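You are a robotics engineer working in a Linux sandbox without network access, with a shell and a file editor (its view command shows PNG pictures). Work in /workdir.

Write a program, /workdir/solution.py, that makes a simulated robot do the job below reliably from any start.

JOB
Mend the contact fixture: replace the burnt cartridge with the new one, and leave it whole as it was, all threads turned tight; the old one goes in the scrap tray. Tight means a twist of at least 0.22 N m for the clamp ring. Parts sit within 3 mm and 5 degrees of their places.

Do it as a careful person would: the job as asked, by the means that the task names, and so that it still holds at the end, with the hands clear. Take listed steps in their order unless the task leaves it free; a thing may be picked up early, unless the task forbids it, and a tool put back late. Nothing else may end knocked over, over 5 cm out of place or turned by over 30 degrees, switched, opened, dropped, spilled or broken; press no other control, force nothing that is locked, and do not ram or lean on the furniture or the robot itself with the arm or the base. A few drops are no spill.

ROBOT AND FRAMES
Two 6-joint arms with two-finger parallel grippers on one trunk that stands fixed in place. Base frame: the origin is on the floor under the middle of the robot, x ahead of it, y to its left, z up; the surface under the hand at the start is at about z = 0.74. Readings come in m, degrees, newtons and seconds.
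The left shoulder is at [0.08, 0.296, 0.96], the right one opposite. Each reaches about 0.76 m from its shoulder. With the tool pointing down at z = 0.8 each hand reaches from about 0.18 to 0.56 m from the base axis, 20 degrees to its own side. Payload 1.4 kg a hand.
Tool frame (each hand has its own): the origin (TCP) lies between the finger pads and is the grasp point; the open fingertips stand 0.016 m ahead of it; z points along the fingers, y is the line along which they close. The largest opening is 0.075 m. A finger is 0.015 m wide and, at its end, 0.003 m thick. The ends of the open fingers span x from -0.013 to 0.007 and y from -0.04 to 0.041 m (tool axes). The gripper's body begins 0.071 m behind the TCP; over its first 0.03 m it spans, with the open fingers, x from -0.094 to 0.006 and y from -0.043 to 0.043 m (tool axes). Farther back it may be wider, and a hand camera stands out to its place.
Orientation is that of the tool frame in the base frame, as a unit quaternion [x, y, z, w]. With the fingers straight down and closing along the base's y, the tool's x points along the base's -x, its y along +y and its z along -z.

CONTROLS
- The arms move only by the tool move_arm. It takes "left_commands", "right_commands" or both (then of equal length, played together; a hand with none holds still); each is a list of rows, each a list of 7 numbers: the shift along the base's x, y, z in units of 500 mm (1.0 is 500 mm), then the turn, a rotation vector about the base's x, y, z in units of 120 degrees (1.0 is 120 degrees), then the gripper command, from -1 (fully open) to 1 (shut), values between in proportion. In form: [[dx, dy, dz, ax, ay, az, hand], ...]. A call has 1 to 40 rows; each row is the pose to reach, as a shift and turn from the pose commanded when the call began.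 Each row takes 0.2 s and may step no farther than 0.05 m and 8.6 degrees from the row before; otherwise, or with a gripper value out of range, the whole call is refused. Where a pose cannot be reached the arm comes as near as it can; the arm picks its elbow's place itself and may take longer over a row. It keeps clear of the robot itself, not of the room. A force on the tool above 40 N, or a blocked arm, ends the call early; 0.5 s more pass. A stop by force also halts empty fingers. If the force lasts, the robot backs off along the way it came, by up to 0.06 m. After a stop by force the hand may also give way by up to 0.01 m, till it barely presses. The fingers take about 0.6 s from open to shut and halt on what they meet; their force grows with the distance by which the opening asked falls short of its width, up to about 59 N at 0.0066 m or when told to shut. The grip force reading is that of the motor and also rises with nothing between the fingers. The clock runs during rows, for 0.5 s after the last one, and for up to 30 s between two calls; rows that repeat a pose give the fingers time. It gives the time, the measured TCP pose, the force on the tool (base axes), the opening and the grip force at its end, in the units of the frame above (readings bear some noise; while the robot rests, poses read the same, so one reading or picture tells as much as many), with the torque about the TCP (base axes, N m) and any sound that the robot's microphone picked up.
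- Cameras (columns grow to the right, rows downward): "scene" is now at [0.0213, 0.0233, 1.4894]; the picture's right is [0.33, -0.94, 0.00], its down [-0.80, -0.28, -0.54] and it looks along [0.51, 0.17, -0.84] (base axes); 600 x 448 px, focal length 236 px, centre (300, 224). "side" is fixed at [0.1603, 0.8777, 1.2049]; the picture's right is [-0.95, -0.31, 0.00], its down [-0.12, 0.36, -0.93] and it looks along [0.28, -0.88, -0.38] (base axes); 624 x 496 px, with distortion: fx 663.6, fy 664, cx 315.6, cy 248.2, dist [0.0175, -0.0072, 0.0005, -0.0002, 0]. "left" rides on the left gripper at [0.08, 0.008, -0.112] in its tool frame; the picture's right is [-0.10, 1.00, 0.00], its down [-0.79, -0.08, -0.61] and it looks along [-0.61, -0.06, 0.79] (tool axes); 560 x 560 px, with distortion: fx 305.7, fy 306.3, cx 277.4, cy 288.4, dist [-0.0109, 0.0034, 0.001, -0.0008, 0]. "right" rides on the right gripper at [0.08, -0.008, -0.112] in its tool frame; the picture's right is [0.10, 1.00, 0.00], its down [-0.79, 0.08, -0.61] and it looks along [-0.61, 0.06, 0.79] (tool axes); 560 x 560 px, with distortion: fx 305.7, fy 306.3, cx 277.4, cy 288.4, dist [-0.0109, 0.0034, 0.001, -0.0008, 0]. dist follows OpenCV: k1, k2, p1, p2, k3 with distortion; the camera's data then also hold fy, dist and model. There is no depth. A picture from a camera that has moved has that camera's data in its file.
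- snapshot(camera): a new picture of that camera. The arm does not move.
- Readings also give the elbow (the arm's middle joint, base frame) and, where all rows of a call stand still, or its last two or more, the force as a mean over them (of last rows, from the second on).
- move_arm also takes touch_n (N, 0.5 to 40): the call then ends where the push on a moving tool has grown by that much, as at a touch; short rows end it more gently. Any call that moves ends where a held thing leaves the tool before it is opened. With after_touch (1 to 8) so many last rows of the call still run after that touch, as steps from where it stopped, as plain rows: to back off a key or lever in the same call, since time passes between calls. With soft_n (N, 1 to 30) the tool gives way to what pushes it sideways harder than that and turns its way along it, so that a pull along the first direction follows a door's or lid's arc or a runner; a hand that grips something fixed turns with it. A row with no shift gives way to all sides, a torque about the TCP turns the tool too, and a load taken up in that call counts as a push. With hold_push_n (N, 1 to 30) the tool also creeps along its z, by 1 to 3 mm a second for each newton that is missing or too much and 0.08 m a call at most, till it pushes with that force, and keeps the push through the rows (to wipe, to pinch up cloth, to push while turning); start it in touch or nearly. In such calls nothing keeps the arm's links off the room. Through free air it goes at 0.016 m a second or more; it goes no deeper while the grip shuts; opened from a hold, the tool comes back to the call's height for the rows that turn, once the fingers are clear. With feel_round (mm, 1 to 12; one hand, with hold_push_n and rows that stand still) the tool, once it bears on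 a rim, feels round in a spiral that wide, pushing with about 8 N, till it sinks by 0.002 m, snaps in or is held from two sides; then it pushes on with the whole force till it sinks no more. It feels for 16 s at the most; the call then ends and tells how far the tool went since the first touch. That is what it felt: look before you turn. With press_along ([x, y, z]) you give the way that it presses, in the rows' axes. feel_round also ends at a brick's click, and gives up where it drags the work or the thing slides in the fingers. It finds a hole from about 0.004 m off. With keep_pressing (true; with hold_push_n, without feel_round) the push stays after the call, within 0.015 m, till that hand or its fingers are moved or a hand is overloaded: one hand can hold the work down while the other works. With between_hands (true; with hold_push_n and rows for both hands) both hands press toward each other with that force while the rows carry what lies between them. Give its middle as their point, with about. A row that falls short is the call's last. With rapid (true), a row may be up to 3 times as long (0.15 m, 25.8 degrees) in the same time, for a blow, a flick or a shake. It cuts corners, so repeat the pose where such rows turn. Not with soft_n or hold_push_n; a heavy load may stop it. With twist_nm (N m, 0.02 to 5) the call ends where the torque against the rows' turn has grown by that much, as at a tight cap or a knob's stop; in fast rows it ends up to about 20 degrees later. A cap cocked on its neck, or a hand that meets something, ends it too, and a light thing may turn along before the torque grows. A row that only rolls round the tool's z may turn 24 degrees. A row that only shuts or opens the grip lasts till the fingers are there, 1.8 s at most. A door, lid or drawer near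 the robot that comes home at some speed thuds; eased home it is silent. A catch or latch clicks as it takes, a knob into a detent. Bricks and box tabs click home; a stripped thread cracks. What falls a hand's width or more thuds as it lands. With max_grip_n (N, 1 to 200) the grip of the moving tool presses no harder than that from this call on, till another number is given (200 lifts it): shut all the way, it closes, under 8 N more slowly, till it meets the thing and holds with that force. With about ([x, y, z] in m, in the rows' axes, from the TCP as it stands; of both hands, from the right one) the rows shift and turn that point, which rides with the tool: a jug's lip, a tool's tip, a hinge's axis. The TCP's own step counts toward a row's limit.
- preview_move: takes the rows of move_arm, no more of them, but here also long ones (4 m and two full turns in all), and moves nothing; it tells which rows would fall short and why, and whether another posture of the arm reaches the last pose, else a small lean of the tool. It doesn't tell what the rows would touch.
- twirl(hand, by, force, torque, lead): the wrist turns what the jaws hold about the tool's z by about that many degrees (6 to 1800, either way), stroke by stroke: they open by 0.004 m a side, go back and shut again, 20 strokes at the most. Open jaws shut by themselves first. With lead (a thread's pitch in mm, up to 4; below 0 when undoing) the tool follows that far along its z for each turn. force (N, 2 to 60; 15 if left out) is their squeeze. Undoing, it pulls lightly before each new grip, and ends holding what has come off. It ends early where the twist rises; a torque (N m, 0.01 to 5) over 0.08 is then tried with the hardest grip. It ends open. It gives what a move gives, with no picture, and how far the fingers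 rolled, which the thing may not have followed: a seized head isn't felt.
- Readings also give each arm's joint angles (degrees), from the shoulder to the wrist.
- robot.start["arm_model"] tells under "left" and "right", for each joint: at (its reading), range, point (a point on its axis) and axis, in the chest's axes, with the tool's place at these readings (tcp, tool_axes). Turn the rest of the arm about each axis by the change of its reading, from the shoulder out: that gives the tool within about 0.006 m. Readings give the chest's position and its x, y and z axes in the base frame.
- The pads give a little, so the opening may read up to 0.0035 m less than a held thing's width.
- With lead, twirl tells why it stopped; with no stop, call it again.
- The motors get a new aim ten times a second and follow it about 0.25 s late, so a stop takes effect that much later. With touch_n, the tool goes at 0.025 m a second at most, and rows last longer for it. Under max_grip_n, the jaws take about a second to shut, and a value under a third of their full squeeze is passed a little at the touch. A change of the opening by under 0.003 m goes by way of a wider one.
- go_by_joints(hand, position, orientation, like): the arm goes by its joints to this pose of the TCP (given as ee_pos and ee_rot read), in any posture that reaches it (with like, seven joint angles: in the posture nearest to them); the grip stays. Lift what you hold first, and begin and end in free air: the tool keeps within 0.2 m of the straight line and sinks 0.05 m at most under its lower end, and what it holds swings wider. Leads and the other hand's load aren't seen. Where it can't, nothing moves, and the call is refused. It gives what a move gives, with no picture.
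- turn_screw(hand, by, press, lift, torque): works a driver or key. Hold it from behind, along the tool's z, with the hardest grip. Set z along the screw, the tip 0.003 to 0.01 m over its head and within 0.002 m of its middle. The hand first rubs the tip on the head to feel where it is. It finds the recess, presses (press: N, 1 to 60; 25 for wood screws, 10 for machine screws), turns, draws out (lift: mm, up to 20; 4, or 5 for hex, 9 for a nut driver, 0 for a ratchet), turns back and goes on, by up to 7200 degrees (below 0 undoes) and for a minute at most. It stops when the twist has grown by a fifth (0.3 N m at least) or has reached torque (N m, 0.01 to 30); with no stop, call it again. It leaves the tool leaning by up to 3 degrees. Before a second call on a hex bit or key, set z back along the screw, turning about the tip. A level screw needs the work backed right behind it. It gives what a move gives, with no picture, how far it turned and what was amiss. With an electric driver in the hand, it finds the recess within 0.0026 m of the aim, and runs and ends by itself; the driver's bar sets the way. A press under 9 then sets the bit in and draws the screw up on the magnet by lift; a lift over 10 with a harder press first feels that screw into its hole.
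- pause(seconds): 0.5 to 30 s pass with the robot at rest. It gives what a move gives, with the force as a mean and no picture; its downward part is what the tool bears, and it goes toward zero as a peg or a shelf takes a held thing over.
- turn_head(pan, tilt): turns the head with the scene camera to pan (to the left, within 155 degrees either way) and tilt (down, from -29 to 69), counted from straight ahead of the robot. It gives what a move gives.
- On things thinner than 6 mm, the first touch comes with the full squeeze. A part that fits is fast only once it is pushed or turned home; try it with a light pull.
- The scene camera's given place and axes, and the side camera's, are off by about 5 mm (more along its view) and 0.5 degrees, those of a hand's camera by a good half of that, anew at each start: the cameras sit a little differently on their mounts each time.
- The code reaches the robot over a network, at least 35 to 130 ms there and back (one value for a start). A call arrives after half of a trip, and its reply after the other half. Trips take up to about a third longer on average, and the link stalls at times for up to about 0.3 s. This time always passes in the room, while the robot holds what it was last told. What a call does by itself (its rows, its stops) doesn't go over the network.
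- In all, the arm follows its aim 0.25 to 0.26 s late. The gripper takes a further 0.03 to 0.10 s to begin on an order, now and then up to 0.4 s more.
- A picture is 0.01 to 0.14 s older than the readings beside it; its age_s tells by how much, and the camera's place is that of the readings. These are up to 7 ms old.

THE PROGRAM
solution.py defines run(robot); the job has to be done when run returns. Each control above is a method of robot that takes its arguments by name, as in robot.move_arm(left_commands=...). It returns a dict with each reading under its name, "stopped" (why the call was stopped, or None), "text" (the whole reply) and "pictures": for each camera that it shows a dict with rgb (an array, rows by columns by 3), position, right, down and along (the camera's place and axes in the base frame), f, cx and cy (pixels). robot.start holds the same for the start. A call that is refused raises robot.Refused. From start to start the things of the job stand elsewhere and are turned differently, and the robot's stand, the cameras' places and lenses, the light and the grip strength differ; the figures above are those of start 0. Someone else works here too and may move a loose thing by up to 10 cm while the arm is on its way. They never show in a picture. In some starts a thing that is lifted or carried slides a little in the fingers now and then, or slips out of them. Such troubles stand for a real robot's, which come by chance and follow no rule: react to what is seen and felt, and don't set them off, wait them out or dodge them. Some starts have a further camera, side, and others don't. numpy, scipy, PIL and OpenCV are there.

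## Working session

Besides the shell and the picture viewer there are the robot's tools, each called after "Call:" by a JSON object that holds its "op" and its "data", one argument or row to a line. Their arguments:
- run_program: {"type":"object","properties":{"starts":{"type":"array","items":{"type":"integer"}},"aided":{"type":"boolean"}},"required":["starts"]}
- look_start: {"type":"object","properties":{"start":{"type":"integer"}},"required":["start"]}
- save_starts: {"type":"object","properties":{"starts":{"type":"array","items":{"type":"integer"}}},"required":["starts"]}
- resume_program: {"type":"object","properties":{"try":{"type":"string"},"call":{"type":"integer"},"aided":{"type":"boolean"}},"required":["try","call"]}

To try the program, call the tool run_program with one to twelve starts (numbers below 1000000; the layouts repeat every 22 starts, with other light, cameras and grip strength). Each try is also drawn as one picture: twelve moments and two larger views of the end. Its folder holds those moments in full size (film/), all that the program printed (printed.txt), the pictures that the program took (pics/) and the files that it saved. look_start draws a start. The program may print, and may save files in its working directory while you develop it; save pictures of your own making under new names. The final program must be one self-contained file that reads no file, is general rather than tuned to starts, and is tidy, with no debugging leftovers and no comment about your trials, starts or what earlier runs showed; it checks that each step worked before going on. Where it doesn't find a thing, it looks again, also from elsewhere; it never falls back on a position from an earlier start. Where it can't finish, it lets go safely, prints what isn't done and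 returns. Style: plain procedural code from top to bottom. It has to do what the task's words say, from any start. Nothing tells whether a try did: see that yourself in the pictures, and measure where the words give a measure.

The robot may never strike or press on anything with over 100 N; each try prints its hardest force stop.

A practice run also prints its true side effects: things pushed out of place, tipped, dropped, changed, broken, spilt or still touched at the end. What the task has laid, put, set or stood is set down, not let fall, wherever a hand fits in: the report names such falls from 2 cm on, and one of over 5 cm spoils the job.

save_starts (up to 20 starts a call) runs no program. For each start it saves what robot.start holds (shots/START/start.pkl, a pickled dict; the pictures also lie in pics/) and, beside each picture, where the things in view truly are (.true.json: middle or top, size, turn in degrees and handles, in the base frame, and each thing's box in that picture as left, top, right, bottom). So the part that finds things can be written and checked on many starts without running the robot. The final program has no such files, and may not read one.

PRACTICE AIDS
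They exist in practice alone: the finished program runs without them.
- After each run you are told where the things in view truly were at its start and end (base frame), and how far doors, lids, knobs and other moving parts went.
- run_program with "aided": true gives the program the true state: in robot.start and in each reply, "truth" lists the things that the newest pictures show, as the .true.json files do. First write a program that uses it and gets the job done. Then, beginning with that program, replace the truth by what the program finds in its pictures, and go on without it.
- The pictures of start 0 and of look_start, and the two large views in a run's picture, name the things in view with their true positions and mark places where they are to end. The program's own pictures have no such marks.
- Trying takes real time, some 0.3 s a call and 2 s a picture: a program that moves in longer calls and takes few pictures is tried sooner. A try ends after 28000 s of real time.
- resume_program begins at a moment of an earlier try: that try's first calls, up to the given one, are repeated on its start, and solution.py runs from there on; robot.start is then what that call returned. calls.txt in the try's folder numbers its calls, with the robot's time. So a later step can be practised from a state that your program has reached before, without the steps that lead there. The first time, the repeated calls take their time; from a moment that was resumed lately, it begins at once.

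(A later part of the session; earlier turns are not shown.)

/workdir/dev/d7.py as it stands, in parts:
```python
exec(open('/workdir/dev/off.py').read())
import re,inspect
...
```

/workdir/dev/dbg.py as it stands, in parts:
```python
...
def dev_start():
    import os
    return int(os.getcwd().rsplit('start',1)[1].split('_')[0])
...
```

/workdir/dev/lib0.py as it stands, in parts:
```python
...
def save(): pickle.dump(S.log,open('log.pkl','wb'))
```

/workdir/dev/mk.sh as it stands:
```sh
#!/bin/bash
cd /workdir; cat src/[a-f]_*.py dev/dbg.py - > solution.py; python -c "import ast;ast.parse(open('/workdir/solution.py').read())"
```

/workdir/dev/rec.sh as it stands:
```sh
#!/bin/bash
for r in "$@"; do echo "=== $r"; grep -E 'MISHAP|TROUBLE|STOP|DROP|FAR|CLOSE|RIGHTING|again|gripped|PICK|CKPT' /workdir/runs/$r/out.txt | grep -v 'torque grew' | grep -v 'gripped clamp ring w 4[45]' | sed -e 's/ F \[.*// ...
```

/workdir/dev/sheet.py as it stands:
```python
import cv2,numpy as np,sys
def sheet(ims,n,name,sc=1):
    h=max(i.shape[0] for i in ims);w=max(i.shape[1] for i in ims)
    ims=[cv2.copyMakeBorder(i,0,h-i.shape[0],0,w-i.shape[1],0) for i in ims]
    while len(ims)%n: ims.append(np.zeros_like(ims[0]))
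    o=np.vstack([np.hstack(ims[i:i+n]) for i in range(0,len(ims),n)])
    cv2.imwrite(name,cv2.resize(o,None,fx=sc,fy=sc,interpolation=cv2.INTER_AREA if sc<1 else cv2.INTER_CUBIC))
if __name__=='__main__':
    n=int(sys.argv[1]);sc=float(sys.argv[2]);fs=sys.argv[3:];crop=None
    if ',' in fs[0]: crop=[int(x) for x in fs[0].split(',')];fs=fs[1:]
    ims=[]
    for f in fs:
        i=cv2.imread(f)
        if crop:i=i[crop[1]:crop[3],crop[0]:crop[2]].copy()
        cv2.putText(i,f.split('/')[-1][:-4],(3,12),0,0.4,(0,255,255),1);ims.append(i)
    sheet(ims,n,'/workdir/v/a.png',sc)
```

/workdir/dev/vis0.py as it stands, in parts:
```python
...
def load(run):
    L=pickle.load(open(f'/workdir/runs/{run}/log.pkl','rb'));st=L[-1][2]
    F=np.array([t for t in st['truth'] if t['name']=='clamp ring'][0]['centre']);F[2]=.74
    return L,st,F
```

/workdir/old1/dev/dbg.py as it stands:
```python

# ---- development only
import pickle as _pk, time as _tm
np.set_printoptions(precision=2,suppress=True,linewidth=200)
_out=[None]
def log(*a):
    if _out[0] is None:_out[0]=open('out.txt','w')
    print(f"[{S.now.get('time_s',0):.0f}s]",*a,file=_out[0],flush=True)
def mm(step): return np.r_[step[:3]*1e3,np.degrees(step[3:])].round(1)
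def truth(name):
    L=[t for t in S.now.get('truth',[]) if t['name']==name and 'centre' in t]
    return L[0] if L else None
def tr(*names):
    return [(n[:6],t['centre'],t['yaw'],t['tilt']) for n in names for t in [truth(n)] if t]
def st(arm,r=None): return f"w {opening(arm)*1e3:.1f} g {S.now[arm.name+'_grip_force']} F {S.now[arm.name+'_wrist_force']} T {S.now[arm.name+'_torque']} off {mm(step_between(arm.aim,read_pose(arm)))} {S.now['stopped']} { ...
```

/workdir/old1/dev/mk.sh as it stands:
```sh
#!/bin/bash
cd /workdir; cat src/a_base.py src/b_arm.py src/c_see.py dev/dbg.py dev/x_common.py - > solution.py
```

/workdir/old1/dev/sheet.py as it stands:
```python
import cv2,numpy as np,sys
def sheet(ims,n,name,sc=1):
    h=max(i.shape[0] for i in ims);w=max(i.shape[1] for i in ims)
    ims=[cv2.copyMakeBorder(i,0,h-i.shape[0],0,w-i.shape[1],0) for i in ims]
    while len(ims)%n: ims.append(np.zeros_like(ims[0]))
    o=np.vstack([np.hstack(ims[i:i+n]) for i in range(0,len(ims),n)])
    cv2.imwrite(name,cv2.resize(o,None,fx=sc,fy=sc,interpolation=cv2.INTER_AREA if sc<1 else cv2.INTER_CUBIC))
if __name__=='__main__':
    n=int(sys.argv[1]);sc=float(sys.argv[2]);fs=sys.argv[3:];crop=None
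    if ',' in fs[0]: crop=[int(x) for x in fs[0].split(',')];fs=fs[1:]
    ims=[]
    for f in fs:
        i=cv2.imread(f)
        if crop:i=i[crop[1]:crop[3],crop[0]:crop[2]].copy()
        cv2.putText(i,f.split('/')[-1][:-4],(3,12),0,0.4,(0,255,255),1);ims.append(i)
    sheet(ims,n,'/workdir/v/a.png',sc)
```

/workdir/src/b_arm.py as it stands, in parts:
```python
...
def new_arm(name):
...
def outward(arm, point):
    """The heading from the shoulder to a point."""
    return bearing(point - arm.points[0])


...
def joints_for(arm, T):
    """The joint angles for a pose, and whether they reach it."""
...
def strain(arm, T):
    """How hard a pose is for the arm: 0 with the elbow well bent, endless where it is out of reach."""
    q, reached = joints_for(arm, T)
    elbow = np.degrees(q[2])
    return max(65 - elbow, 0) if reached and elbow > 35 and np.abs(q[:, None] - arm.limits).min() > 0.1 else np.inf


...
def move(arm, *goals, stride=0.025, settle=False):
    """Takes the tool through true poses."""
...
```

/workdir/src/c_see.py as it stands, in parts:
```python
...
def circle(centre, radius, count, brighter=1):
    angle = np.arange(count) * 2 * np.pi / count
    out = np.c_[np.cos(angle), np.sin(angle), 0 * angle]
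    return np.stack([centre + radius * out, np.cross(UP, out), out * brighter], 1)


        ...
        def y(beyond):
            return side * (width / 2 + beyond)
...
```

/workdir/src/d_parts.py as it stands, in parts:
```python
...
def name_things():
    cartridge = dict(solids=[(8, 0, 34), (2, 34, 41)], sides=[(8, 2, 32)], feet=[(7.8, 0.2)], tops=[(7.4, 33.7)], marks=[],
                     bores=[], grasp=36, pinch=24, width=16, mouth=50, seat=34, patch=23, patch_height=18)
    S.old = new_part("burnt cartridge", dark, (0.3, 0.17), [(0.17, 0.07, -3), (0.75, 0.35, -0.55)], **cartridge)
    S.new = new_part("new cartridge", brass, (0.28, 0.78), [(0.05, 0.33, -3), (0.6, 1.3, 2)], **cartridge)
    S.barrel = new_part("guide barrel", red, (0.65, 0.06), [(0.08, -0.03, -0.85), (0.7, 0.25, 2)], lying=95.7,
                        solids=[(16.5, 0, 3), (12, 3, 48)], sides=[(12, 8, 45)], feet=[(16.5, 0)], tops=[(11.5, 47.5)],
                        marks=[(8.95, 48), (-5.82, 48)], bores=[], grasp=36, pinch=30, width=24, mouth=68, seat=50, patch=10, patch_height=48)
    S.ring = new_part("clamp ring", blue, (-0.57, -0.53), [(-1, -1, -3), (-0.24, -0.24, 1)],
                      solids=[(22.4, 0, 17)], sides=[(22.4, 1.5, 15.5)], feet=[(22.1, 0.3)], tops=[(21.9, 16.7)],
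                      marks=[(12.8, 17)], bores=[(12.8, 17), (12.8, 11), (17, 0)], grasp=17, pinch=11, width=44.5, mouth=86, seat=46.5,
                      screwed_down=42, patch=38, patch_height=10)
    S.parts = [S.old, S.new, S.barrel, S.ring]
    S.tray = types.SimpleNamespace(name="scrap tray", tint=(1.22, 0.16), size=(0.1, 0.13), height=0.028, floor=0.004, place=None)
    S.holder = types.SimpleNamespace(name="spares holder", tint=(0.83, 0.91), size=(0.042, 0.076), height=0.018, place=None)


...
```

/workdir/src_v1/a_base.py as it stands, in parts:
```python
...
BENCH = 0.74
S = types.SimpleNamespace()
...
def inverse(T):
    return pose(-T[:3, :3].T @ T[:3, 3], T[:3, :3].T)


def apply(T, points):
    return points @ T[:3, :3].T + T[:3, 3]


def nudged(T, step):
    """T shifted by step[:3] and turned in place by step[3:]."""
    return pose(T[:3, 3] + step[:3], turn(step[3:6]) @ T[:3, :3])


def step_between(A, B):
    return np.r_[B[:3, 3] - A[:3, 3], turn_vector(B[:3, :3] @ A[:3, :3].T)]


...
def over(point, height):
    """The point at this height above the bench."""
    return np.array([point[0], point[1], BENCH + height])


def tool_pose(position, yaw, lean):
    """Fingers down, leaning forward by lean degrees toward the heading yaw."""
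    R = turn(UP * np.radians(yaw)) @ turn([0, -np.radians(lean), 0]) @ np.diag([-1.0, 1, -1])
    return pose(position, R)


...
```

```bash
cd /workdir; H=90 W=150 dev/rec.sh 023_start406 | grep -v -e CKPT -e FAR -e again | sed -e 's/guide barrel/barrel/' | head -48; H=40 W=150 dev/rec.sh 023_start401 023_start407 023_start409 | grep -e RIGHT -e CLOSE -e ===
```

```text
=== 023_start406
[262s c154] MISHAP the burnt cartridge slipped out of the fingers
[292s c178] PICK burnt cartridge left 0 32
[309s c188] gripped burnt cartridge w 14.6 g 42.2
[328s c204] PICK new cartridge right 0 22
[347s c214] gripped new cartridge w 14.6 g 41.4
[378s c236] PICK barrel right 0 22
[396s c246] gripped barrel w 23.4 g 44.9
[397s c247] DROP ('barrel', 2) [-111.3 46.2 14.7] 24
[404s c248] MISHAP the barrel slipped out of the fingers
[449s c277] CLOSE barrel 0.47 mid [-154. 35. 14.] tilt 96 top->-15 err [4. 1. 0.] true tilt 96
[449s c277] RIGHTING barrel right swing -59 lean 4 z 22 0.033 96 -80.0
[467s c289] gripped barrel w 22.9 g 45.2
[488s c308] CLOSE barrel 0.51 mid [-103. 77. 14.] tilt 96 top->-37 err [5. 1. 0.] true tilt 96
[488s c308] RIGHTING barrel right swing -79 lean 4 z 22 0.033 96 -80.0
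[507s c320] gripped barrel w 23.1 g 44.4
[526s c338] CLOSE barrel 0.51 mid [-104. 81. 14.] tilt 96 top->-41 err [4. 4. 0.] true tilt 96
[526s c338] RIGHTING barrel right swing -84 lean 4 z 22 0.033 96 -80.0
[545s c350] gripped barrel w 23.1 g 43.0
[566s c369] CLOSE barrel 0.5 mid [-103. 76. 14.] tilt 96 top->-37 err [6. 2. 0.] true tilt 96
[566s c369] RIGHTING barrel right swing -80 lean 10 z 22 0.033 96 -80.0
[585s c381] gripped barrel w 23.1 g 42.3
[589s c384] STOP right stopped in row 4 (right hand): the held thing left the tool; the commanded pose is now the measured one w 0.0 g 26.4
[589s c384] MISHAP the barrel slipped out of the fingers
[590s c385] STOP left stopped in row 1 (right hand): the held thing left the tool; the commanded pose is now the measured one w 74.6 g 0.0
[643s c417] CLOSE barrel 0.5 mid [-87. 53. 14.] tilt 96 top->-34 err [6. 0. 0.] true tilt 96
[643s c417] RIGHTING barrel right swing -72 lean -38 z 20 0.033 0 -80.0
[665s c431] gripped barrel w 7.8 g 44.1
[665s c431] MISHAP the fingers missed the barrel
[719s c464] CLOSE barrel 0.46 mid [-86. 54. 14.] tilt 96 top->-34 err [7. 1. 0.] true tilt 95
[719s c464] RIGHTING barrel right swing -72 lean -38 z 20 0.033 0 -80.0
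[742s c478] gripped barrel w 8.3 g 43.5
[742s c478] MISHAP the fingers missed the barrel
[795s c511] CLOSE barrel 0.45 mid [-86. 55. 14.] tilt 96 top->-33 err [ 6. -0. 0.] true tilt 96
[795s c511] RIGHTING barrel right swing -72 lean 4 z 22 0.033 96 -80.0
[811s c520] gripped barrel w 23.4 g 43.8
[833s c540] CLOSE barrel 0.48 mid [-103. 73. 14.] tilt 96 top->-35 err [7. 1. 0.] true tilt 96
[833s c540] RIGHTING barrel right swing -78 lean 4 z 22 0.033 96 -80.0
[848s c549] gripped barrel w 23.4 g 45.3
[871s c570] CLOSE barrel 0.49 mid [-101. 79. 14.] tilt 96 top->-38 err [8. 3. 0.] true tilt 96
[871s c570] RIGHTING barrel right swing -81 lean 4 z 22 0.033 96 -80.0
[887s c579] gripped barrel w 23.1 g 41.2
[910s c600] CLOSE barrel 0.48 mid [-101. 77. 14.] tilt 96 top->-36 err [7. 1. 0.] true tilt 96
[910s c600] RIGHTING barrel right swing -78 lean 4 z 22 0.033 96 -80.0
[926s c609] gripped barrel w 23.4 g 45.8
[949s c630] CLOSE barrel 0.48 mid [-104. 78. 14.] tilt 96 top->-42 err [5. 3. 0.] true tilt 96
[949s c630] RIGHTING barrel right swing -85 lean 4 z 22 0.033 96 -80.0
[964s c639] gripped barrel w 23.1 g 42.2
=== 023_start401
[350s c206] CLOSE new cartridge 0.85 mid [ 7. 89. 20.] tilt 0 top->0 err [-1. -0. 0.] true tilt 0
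[415s c248] CLOSE new cartridge 0.86 mid [ 7. 89. 20.] tilt 0 top->0 err [-1. 0. 0.] true tilt 0
[584s c355] CLOSE clamp ring 0.87 mid [-102. -45. 9.] tilt 180 top->-82 err [-0. -0. -0.] true tilt 180
[584s c355] RIGHTING clamp ring right swing -61 lean 52 z 15 0.0448 90 -80.0
[630s c386] CLOSE clamp ring 0.86 mid [-128. -38. 22.] tilt 90 top->129 err [-1. -0. -1.] true tilt 90
[630s c386] RIGHTING clamp ring right swing 100 lean -38 z 29 0.0448 0 80.0
[679s c417] CLOSE clamp ring 0.82 mid [-103. -77. 8.] tilt 0 top->0 err [-1. -0. -1.] true tilt 0
=== 023_start407
[458s c274] CLOSE clamp ring 0.85 mid [-102. -47. 8.] tilt 0 top->0 err [ 1. -1. -1.] true tilt 0
=== 023_start409
[350s c214] CLOSE new cartridge 0.86 mid [-55. -6. 20.] tilt 0 top->0 err [-0. 0. 0.] true tilt 0
```

```bash
cd /workdir
dev/mk.sh <<'E'

def run(robot):
    S.robot, S.now, S.fix = robot, dict(robot.start), None
    S.left, S.right = new_arm("left"), new_arm("right")
    name_things();rng=np.random.default_rng(dev_start());out=[]
    for arm in(S.left,S.right):move(arm,tool_pose([0.3, arm.side * 0.3, BENCH + 0.21], -arm.side * 15, 15))
    while len(out)<260:
        arm=(S.left,S.right)[len(out)%2];p=np.array([rng.uniform(.18,.45),arm.side*rng.uniform(-.15,.5),BENCH+rng.uniform(.015,.12)])
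        sw,lean=rng.uniform(-125,125),rng.uniform(-45,58);T=tool_pose(p,outward(arm,p)+sw,lean)
        if strain(arm,T)==np.inf:continue
        mid=tool_pose(over(p,.15)*[1,1,1],outward(arm,p)+sw/2,15)
        rows=[[*map(float,s[:3]/.5),*map(float,np.degrees(s[3:])/120),-1.] for s in(step_between(arm.aim,U) for U in(nudged(arm.aim,step_between(arm.aim,T)/2),T))]
        try:t=robot.preview_move(**{arm.name+'_commands':rows})['text']
        except robot.Refused as e:t='REFUSED '+str(e)
        out.append((arm.name,T,sw,lean,joints_for(arm,T)[0],t))
    _pk.dump((out,S.left,S.right),open('prev.pkl','wb'))
E
```

```text
(no output)
```

Call:
{"op": "run_program", "data": {
  "starts": [400,401,402,403],
  "aided": true
}}

```text
start 400: the program ran to its end; ended at 26 s after 262 calls; force stops 0; side effects: none; picture: runs/024_start400/film.png
truly, at the start (base frame, m): new cartridge middle [0.321, 0.039, 0.76], turned -157.0 degrees; guide barrel middle [0.48, 0.1, 0.814], turned -90.0 degrees; clamp ring middle [0.48, 0.1, 0.79], turned -90.0 degrees; scrap tray top [0.49, 0.3, 0.744], turned -90.0 degrees; scrap tray middle [0.49, 0.3, 0.754], turned -90.0 degrees; spares holder middle [0.49, -0.08, 0.749], turned -90.0 degrees
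truly, at the end (base frame, m): new cartridge middle [0.321, 0.039, 0.76], turned -157.0 degrees; guide barrel middle [0.48, 0.1, 0.814], turned -90.0 degrees; clamp ring middle [0.48, 0.1, 0.79], turned -90.0 degrees; scrap tray top [0.49, 0.3, 0.744], turned -90.0 degrees; scrap tray middle [0.49, 0.3, 0.754], turned -90.0 degrees; spares holder middle [0.49, -0.08, 0.749], turned -90.0 degrees

start 401: the program ran to its end; ended at 43 s after 262 calls; force stops 0; side effects: none; picture: runs/024_start401/film.png
truly, at the start (base frame, m): new cartridge middle [0.488, -0.011, 0.76], turned -139.0 degrees; guide barrel middle [0.48, -0.1, 0.814], turned -90.0 degrees; clamp ring middle [0.48, -0.1, 0.79], turned -90.0 degrees; scrap tray top [0.49, 0.1, 0.744], turned -90.0 degrees; scrap tray middle [0.49, 0.1, 0.754], turned -90.0 degrees; spares holder middle [0.49, -0.28, 0.749], turned -90.0 degrees
truly, at the end (base frame, m): new cartridge middle [0.488, -0.011, 0.76], turned -139.0 degrees; guide barrel middle [0.48, -0.1, 0.814], turned -90.0 degrees; clamp ring middle [0.48, -0.1, 0.79], turned -90.0 degrees; scrap tray top [0.49, 0.1, 0.744], turned -90.0 degrees; spares holder middle [0.49, -0.28, 0.749], turned -90.0 degrees; scrap tray middle [0.49, 0.1, 0.754], turned -90.0 degrees

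start 402: the program ran to its end; ended at 23 s after 262 calls; force stops 0; side effects: none; picture: runs/024_start402/film.png
truly, at the start (base frame, m): new cartridge middle [0.486, -0.207, 0.76], turned 35.0 degrees; guide barrel middle [0.48, 0.05, 0.814], turned -90.0 degrees; clamp ring middle [0.48, 0.05, 0.79], turned -90.0 degrees; scrap tray top [0.49, 0.25, 0.744], turned -90.0 degrees; scrap tray middle [0.49, 0.25, 0.754], turned -90.0 degrees; spares holder middle [0.49, -0.13, 0.749], turned -90.0 degrees
truly, at the end (base frame, m): new cartridge middle [0.486, -0.207, 0.76], turned 35.0 degrees; guide barrel middle [0.48, 0.05, 0.814], turned -90.0 degrees; clamp ring middle [0.48, 0.05, 0.79], turned -90.0 degrees; scrap tray top [0.49, 0.25, 0.744], turned -90.0 degrees; scrap tray middle [0.49, 0.25, 0.754], turned -90.0 degrees; spares holder middle [0.49, -0.13, 0.749], turned -90.0 degrees

start 403: the program ran to its end; ended at 43 s after 262 calls; force stops 0; side effects: none; picture: runs/024_start403/film.png
truly, at the start (base frame, m): new cartridge middle [0.513, -0.186, 0.76], turned 58.0 degrees; guide barrel middle [0.48, -0.1, 0.814], turned -90.0 degrees; clamp ring middle [0.48, -0.1, 0.79], turned -90.0 degrees; scrap tray top [0.49, 0.1, 0.744], turned -90.0 degrees; scrap tray middle [0.49, 0.1, 0.754], turned -90.0 degrees; spares holder middle [0.49, -0.28, 0.749], turned -90.0 degrees
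truly, at the end (base frame, m): new cartridge middle [0.513, -0.186, 0.76], turned 58.0 degrees; guide barrel middle [0.48, -0.1, 0.814], turned -90.0 degrees; clamp ring middle [0.48, -0.1, 0.79], turned -90.0 degrees; scrap tray top [0.49, 0.1, 0.744], turned -90.0 degrees; spares holder middle [0.49, -0.28, 0.749], turned -90.0 degrees; scrap tray middle [0.49, 0.1, 0.754], turned -90.0 degrees
```

```bash
cd /workdir; cat > dev/d8.py <<'E'
exec(open('/workdir/dev/off.py').read())
import re,collections
import matplotlib;matplotlib.use('Agg');import matplotlib.pyplot as plt
X=[];C=collections.Counter()
for f in sorted(glob.glob('runs/024*/prev.pkl')):
    out,S.left,S.right=pickle.load(open(f,'rb'))
    for name,T,sw,lean,q,t in out:
        arm=getattr(S,name);key=re.sub(r'[-\d.]+','N',t)[:150];C[key]+=1
        wrist=apply(T,apply(inverse(arm.rest_pose),arm.points[4]))
        kind=0 if 'short' not in t else 1 if 'body' in t else 2
        X.append((kind,wrist[0],wrist[1]*arm.side,wrist[2],T[0,3],T[1,3]*arm.side,sw*arm.side,lean,*np.degrees(q)))
for k,n in C.most_common(8):print(n,k)
print(apply(inverse(S.left.rest_pose),S.left.points),np.degrees(S.left.limits).T)
X=np.array(X);np.save('/tmp/X.npy',X)
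fig,ax=plt.subplots(1,3,figsize=(16,5.5))
col=np.array(['g','r','b'])[X[:,0].astype(int)]
ax[0].scatter(X[:,2],X[:,1],c=col,s=8);ax[0].set_title('wrist y,x');ax[1].scatter(X[:,10],X[:,8],c=col,s=8);ax[1].set_title('elbow, q0');ax[2].scatter(X[:,6],X[:,7],c=col,s=8);ax[2].set_title('swing lean')
for a in ax:a.grid()
plt.tight_layout();plt.savefig('v/a.png',dpi=80)
E
python dev/d8.py
```

```text
Traceback (most recent call last):
  File "/workdir/dev/d8.py", line 3, in <module>
    import matplotlib;matplotlib.use('Agg');import matplotlib.pyplot as plt
    ^^^^^^^^^^^^^^^^^
ModuleNotFoundError: No module named 'matplotlib'
```

```bash
cd /workdir; python - <<'E'
s=open('dev/d8.py').read()
s=s.replace("import matplotlib;matplotlib.use('Agg');import matplotlib.pyplot as plt\n","")
s=s[:s.index("fig,ax=")]+'''
def scat(x,y,title):
    im=np.full((480,480,3),255,np.uint8);lo=np.array([x.min(),y.min()]);hi=np.array([x.max(),y.max()])
    for a,b,k in sorted(zip(x,y,X[:,0]),key=lambda r:r[2]):
        u=(np.array([a,b])-lo)/(hi-lo)*440+20;cv2.circle(im,(int(u[0]),480-int(u[1])),3,[(0,170,0),(0,0,255),(255,0,0)][int(k)],-1)
    cv2.putText(im,f'{title} x {lo[0]:.2f}..{hi[0]:.2f} y {lo[1]:.2f}..{hi[1]:.2f}',(4,12),0,.45,(0,0,0));return im
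sheet([scat(X[:,2],X[:,1],'wrist y,x'),scat(X[:,10],X[:,9],'elbow,q1'),scat(X[:,6],X[:,7],'swing,lean')],3,'v/a.png',1)
'''
open('dev/d8.py','w').write(s)
E
python dev/d8.py
```

```text
851 every row is in reach
87 left hand would fall short: row N (row N: the arm would meet the robot's body; short by N m and N degrees; no clear posture reaches the last pose from
84 right hand would fall short: row N (row N: the arm would meet the robot's body; short by N m and N degrees; no clear posture reaches the last pose fro
5 left hand would fall short: row N, N (row N: the arm would meet the robot's body; short by N m and N degrees; no clear posture reaches the last pose f
4 left hand would fall short: row N (row N: the arm would meet the robot's body; short by N m and N degrees; another posture of the arm reaches the last
3 right hand would fall short: row N (row N: the arm would meet the robot's body; short by N m and N degrees; another posture of the arm reaches the las
2 right hand would fall short: row N, N (row N: the arm would meet the robot's body; short by N m and N degrees; no clear posture reaches the last pose 
2 left hand would fall short: row N (row N: the arm would meet the other arm; short by N m and N degrees; no clear posture reaches the last pose from he
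[[ 0.211  0.263  0.073]
 [ 0.197  0.248  0.032]
 [ 0.131  0.179 -0.215]
 [-0.044 -0.    -0.24 ]
 [-0.072 -0.028 -0.166]
 [-0.044  0.    -0.131]] [[-148.  -88.    2.  -88.    2. -118.]
 [ 173.  118.  175.   88.  178.  118.]]
```

View /workdir/v/a.png

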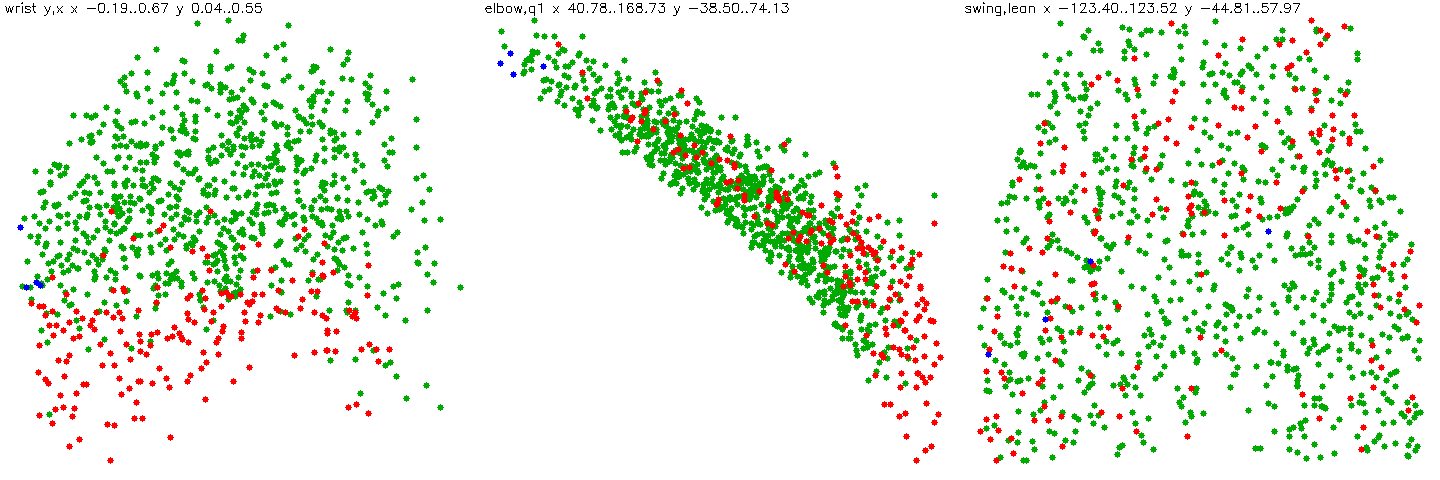

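```bash
cd /workdir; cat > dev/d9.py <<'E'
exec(open('/workdir/dev/off.py').read())
X=[]
P=np.array([(-.044,0,-.24),(-.044,0,-.131),(.08,0,-.112),(0,0,0),(-.093,0,-.06)])
for f in sorted(glob.glob('runs/024*/prev.pkl')):
    out,S.left,S.right=pickle.load(open(f,'rb'))
    for name,T,sw,lean,q,t in out:
        arm=getattr(S,name);w=apply(T,P);X.append((int('body' in t),*w[:,0],np.degrees(q[2]),*(w[:,1]*arm.side),T[2,3],sw,lean))
X=np.array(X);bad=X[:,0]>0
for i in range(5):print(i,np.percentile(X[~bad,1+i],[0,1,5]))
best=[]
for a in np.arange(.15,.26,.01):
  for b in np.arange(.1,.26,.01):
    for e in (140,145,150,155,170):
      ok=(X[:,1]>a)&(X[:,2:6].min(1)>b)&(X[:,6]<e);best.append((10*(ok&bad).sum()+(~ok&~bad).sum(),a,b,e,(ok&bad).sum(),(~ok&~bad).sum()))
for r in sorted(best)[:6]:print(np.round(r,2))
_,a,b,e,*_=min(best);ok=(X[:,1]>a)&(X[:,2:6].min(1)>b)&(X[:,6]<e);print(X[ok&bad].round(2))
for x,lean in((.31,22),(.29,22),(.27,22),(.33,32),(.33,52)):print(x,lean,apply(tool_pose([x,0,.76],0,lean),P)[:,0],apply(tool_pose([x,0,.76],45,lean),P)[:,0])
E
python dev/d9.py
```

```text
0 [0.05  0.141 0.202]
1 [0.124 0.184 0.23 ]
2 [0.048 0.114 0.161]
3 [0.182 0.196 0.218]
4 [0.104 0.196 0.233]
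[188.     0.15   0.21 155.     3.   158.  ]
[188.     0.16   0.21 155.     3.   158.  ]
[189.     0.22   0.21 155.     2.   169.  ]
[190.     0.15   0.21 170.     4.   150.  ]
[190.     0.16   0.21 170.     4.   150.  ]
[190.     0.17   0.21 155.     3.   160.  ]
[[  1.     0.27   0.25   0.32   0.25   0.21 142.64   0.19   0.16   0.25   0.16   0.11   0.77 -89.48  18.57]
 [  1.     0.21   0.22   0.25   0.24   0.22 141.4    0.11   0.14   0.26   0.23   0.12   0.78  80.91 -21.36]
 [  1.     0.23   0.24   0.28   0.26   0.22 106.53  -0.03  -0.02   0.1    0.04  -0.05   0.8   59.69  -5.88]]
0.31 22 [0.261 0.302 0.194 0.31  0.374] [0.275 0.304 0.228 0.31  0.355]
0.29 22 [0.241 0.282 0.174 0.29  0.354] [0.255 0.284 0.208 0.29  0.335]
0.27 22 [0.221 0.262 0.154 0.27  0.334] [0.235 0.264 0.188 0.27  0.315]
0.33 32 [0.24  0.298 0.203 0.33  0.377] [0.266 0.307 0.24  0.33  0.363]
0.33 52 [0.168 0.254 0.192 0.33  0.34 ] [0.215 0.276 0.233 0.33  0.337]
```

```bash
cd /workdir; cat >> dev/d9.py <<'E'
print('---')
m=X[:,[1,2,5]].min(1)
for a in(.2,.21,.22,.23,.24,.25):
    for e in(140,150,170):
        ok=(m>a)&(X[:,6]<e);print(a,e,(ok&bad).sum(),(~ok&~bad).sum(),end=' | ')
    print()
ok=(m>.22)&(X[:,6]<150);print(X[ok&bad].round(2))
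E
python dev/d9.py | sed -n '/---/,$p'
```

```text
---
0.2 140 24 145 | 0.2 150 35 74 | 0.2 170 49 43 | 
0.21 140 16 152 | 0.21 150 27 84 | 0.21 170 34 58 | 
0.22 140 13 162 | 0.22 150 19 100 | 0.22 170 24 76 | 
0.23 140 10 174 | 0.23 150 16 121 | 0.23 170 17 107 | 
0.24 140 9 191 | 0.24 150 13 144 | 0.24 170 14 134 | 
0.25 140 8 206 | 0.25 150 10 168 | 0.25 170 10 165 | 
[[   1.      0.27    0.25    0.14    0.18    0.27  139.87    0.16    0.18    0.25    0.22    0.16    0.76    0.53  -15.88]
 [   1.      0.24    0.23    0.2     0.21    0.24  148.92    0.19    0.21    0.33    0.29    0.19    0.77   67.62  -14.76]
 [   1.      0.3     0.26    0.16    0.19    0.28  118.54    0.08    0.06    0.      0.02    0.07    0.84   96.15  -21.41]
 [   1.      0.24    0.24    0.18    0.22    0.26   81.99   -0.11   -0.1     0.01   -0.06   -0.15    0.78   -0.95   -1.32]
 [   1.      0.24    0.23    0.19    0.2     0.23   57.87   -0.16   -0.11   -0.     -0.02   -0.12    0.77   -4.71  -27.88]
 [   1.      0.25    0.24    0.15    0.2     0.26  144.71    0.17    0.16    0.07    0.11    0.19    0.77 -101.18   -9.03]
 [   1.      0.28    0.25    0.19    0.19    0.25  138.56    0.43    0.38    0.28    0.28    0.38    0.79   67.26  -34.95]
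 [   1.      0.24    0.23    0.18    0.19    0.23  131.38    0.09    0.13    0.24    0.21    0.11    0.82  -35.    -23.03]
 [   1.      0.29    0.25    0.18    0.19    0.26  116.18    0.05    0.01   -0.08   -0.07    0.01    0.82 -119.25  -30.04]
 [   1.      0.27    0.25    0.18    0.19    0.26  143.29    0.25    0.22    0.12    0.15    0.23    0.85 -102.12  -22.96]
 [   1.      0.22    0.27    0.19    0.3     0.34  136.63    0.08    0.12    0.07    0.13    0.16    0.76   67.16   32.29]
 [   1.      0.34    0.28    0.17    0.18    0.29   99.71    0.02    0.     -0.03   -0.02    0.01    0.82  -84.54  -30.32]
 [   1.      0.27    0.29    0.18    0.28    0.36  133.65    0.12    0.12    0.14    0.12    0.1     0.77  -27.28   13.72]
 [   1.      0.36    0.29    0.19    0.18    0.29  123.88    0.19    0.22    0.26    0.27    0.22    0.84    7.06  -39.18]
 [   1.      0.29    0.26    0.21    0.2     0.25  143.4     0.25    0.32    0.41    0.43    0.33    0.82 -104.43  -43.08]
 [   1.      0.25    0.24    0.13    0.19    0.28  143.72    0.44    0.44    0.5     0.47    0.42    0.76  -79.66   -6.74]
 [   1.      0.31    0.27    0.19    0.19    0.27  131.12    0.17    0.22    0.3     0.3     0.22    0.85   45.32  -34.36]
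 [   1.      0.29    0.26    0.15    0.18    0.28  141.85    0.38    0.37    0.31    0.33    0.38    0.79   11.85  -19.04]
 [   1.      0.3     0.26    0.18    0.19    0.27  139.53    0.4     0.36    0.27    0.28    0.36    0.77   57.64  -29.23]]
```

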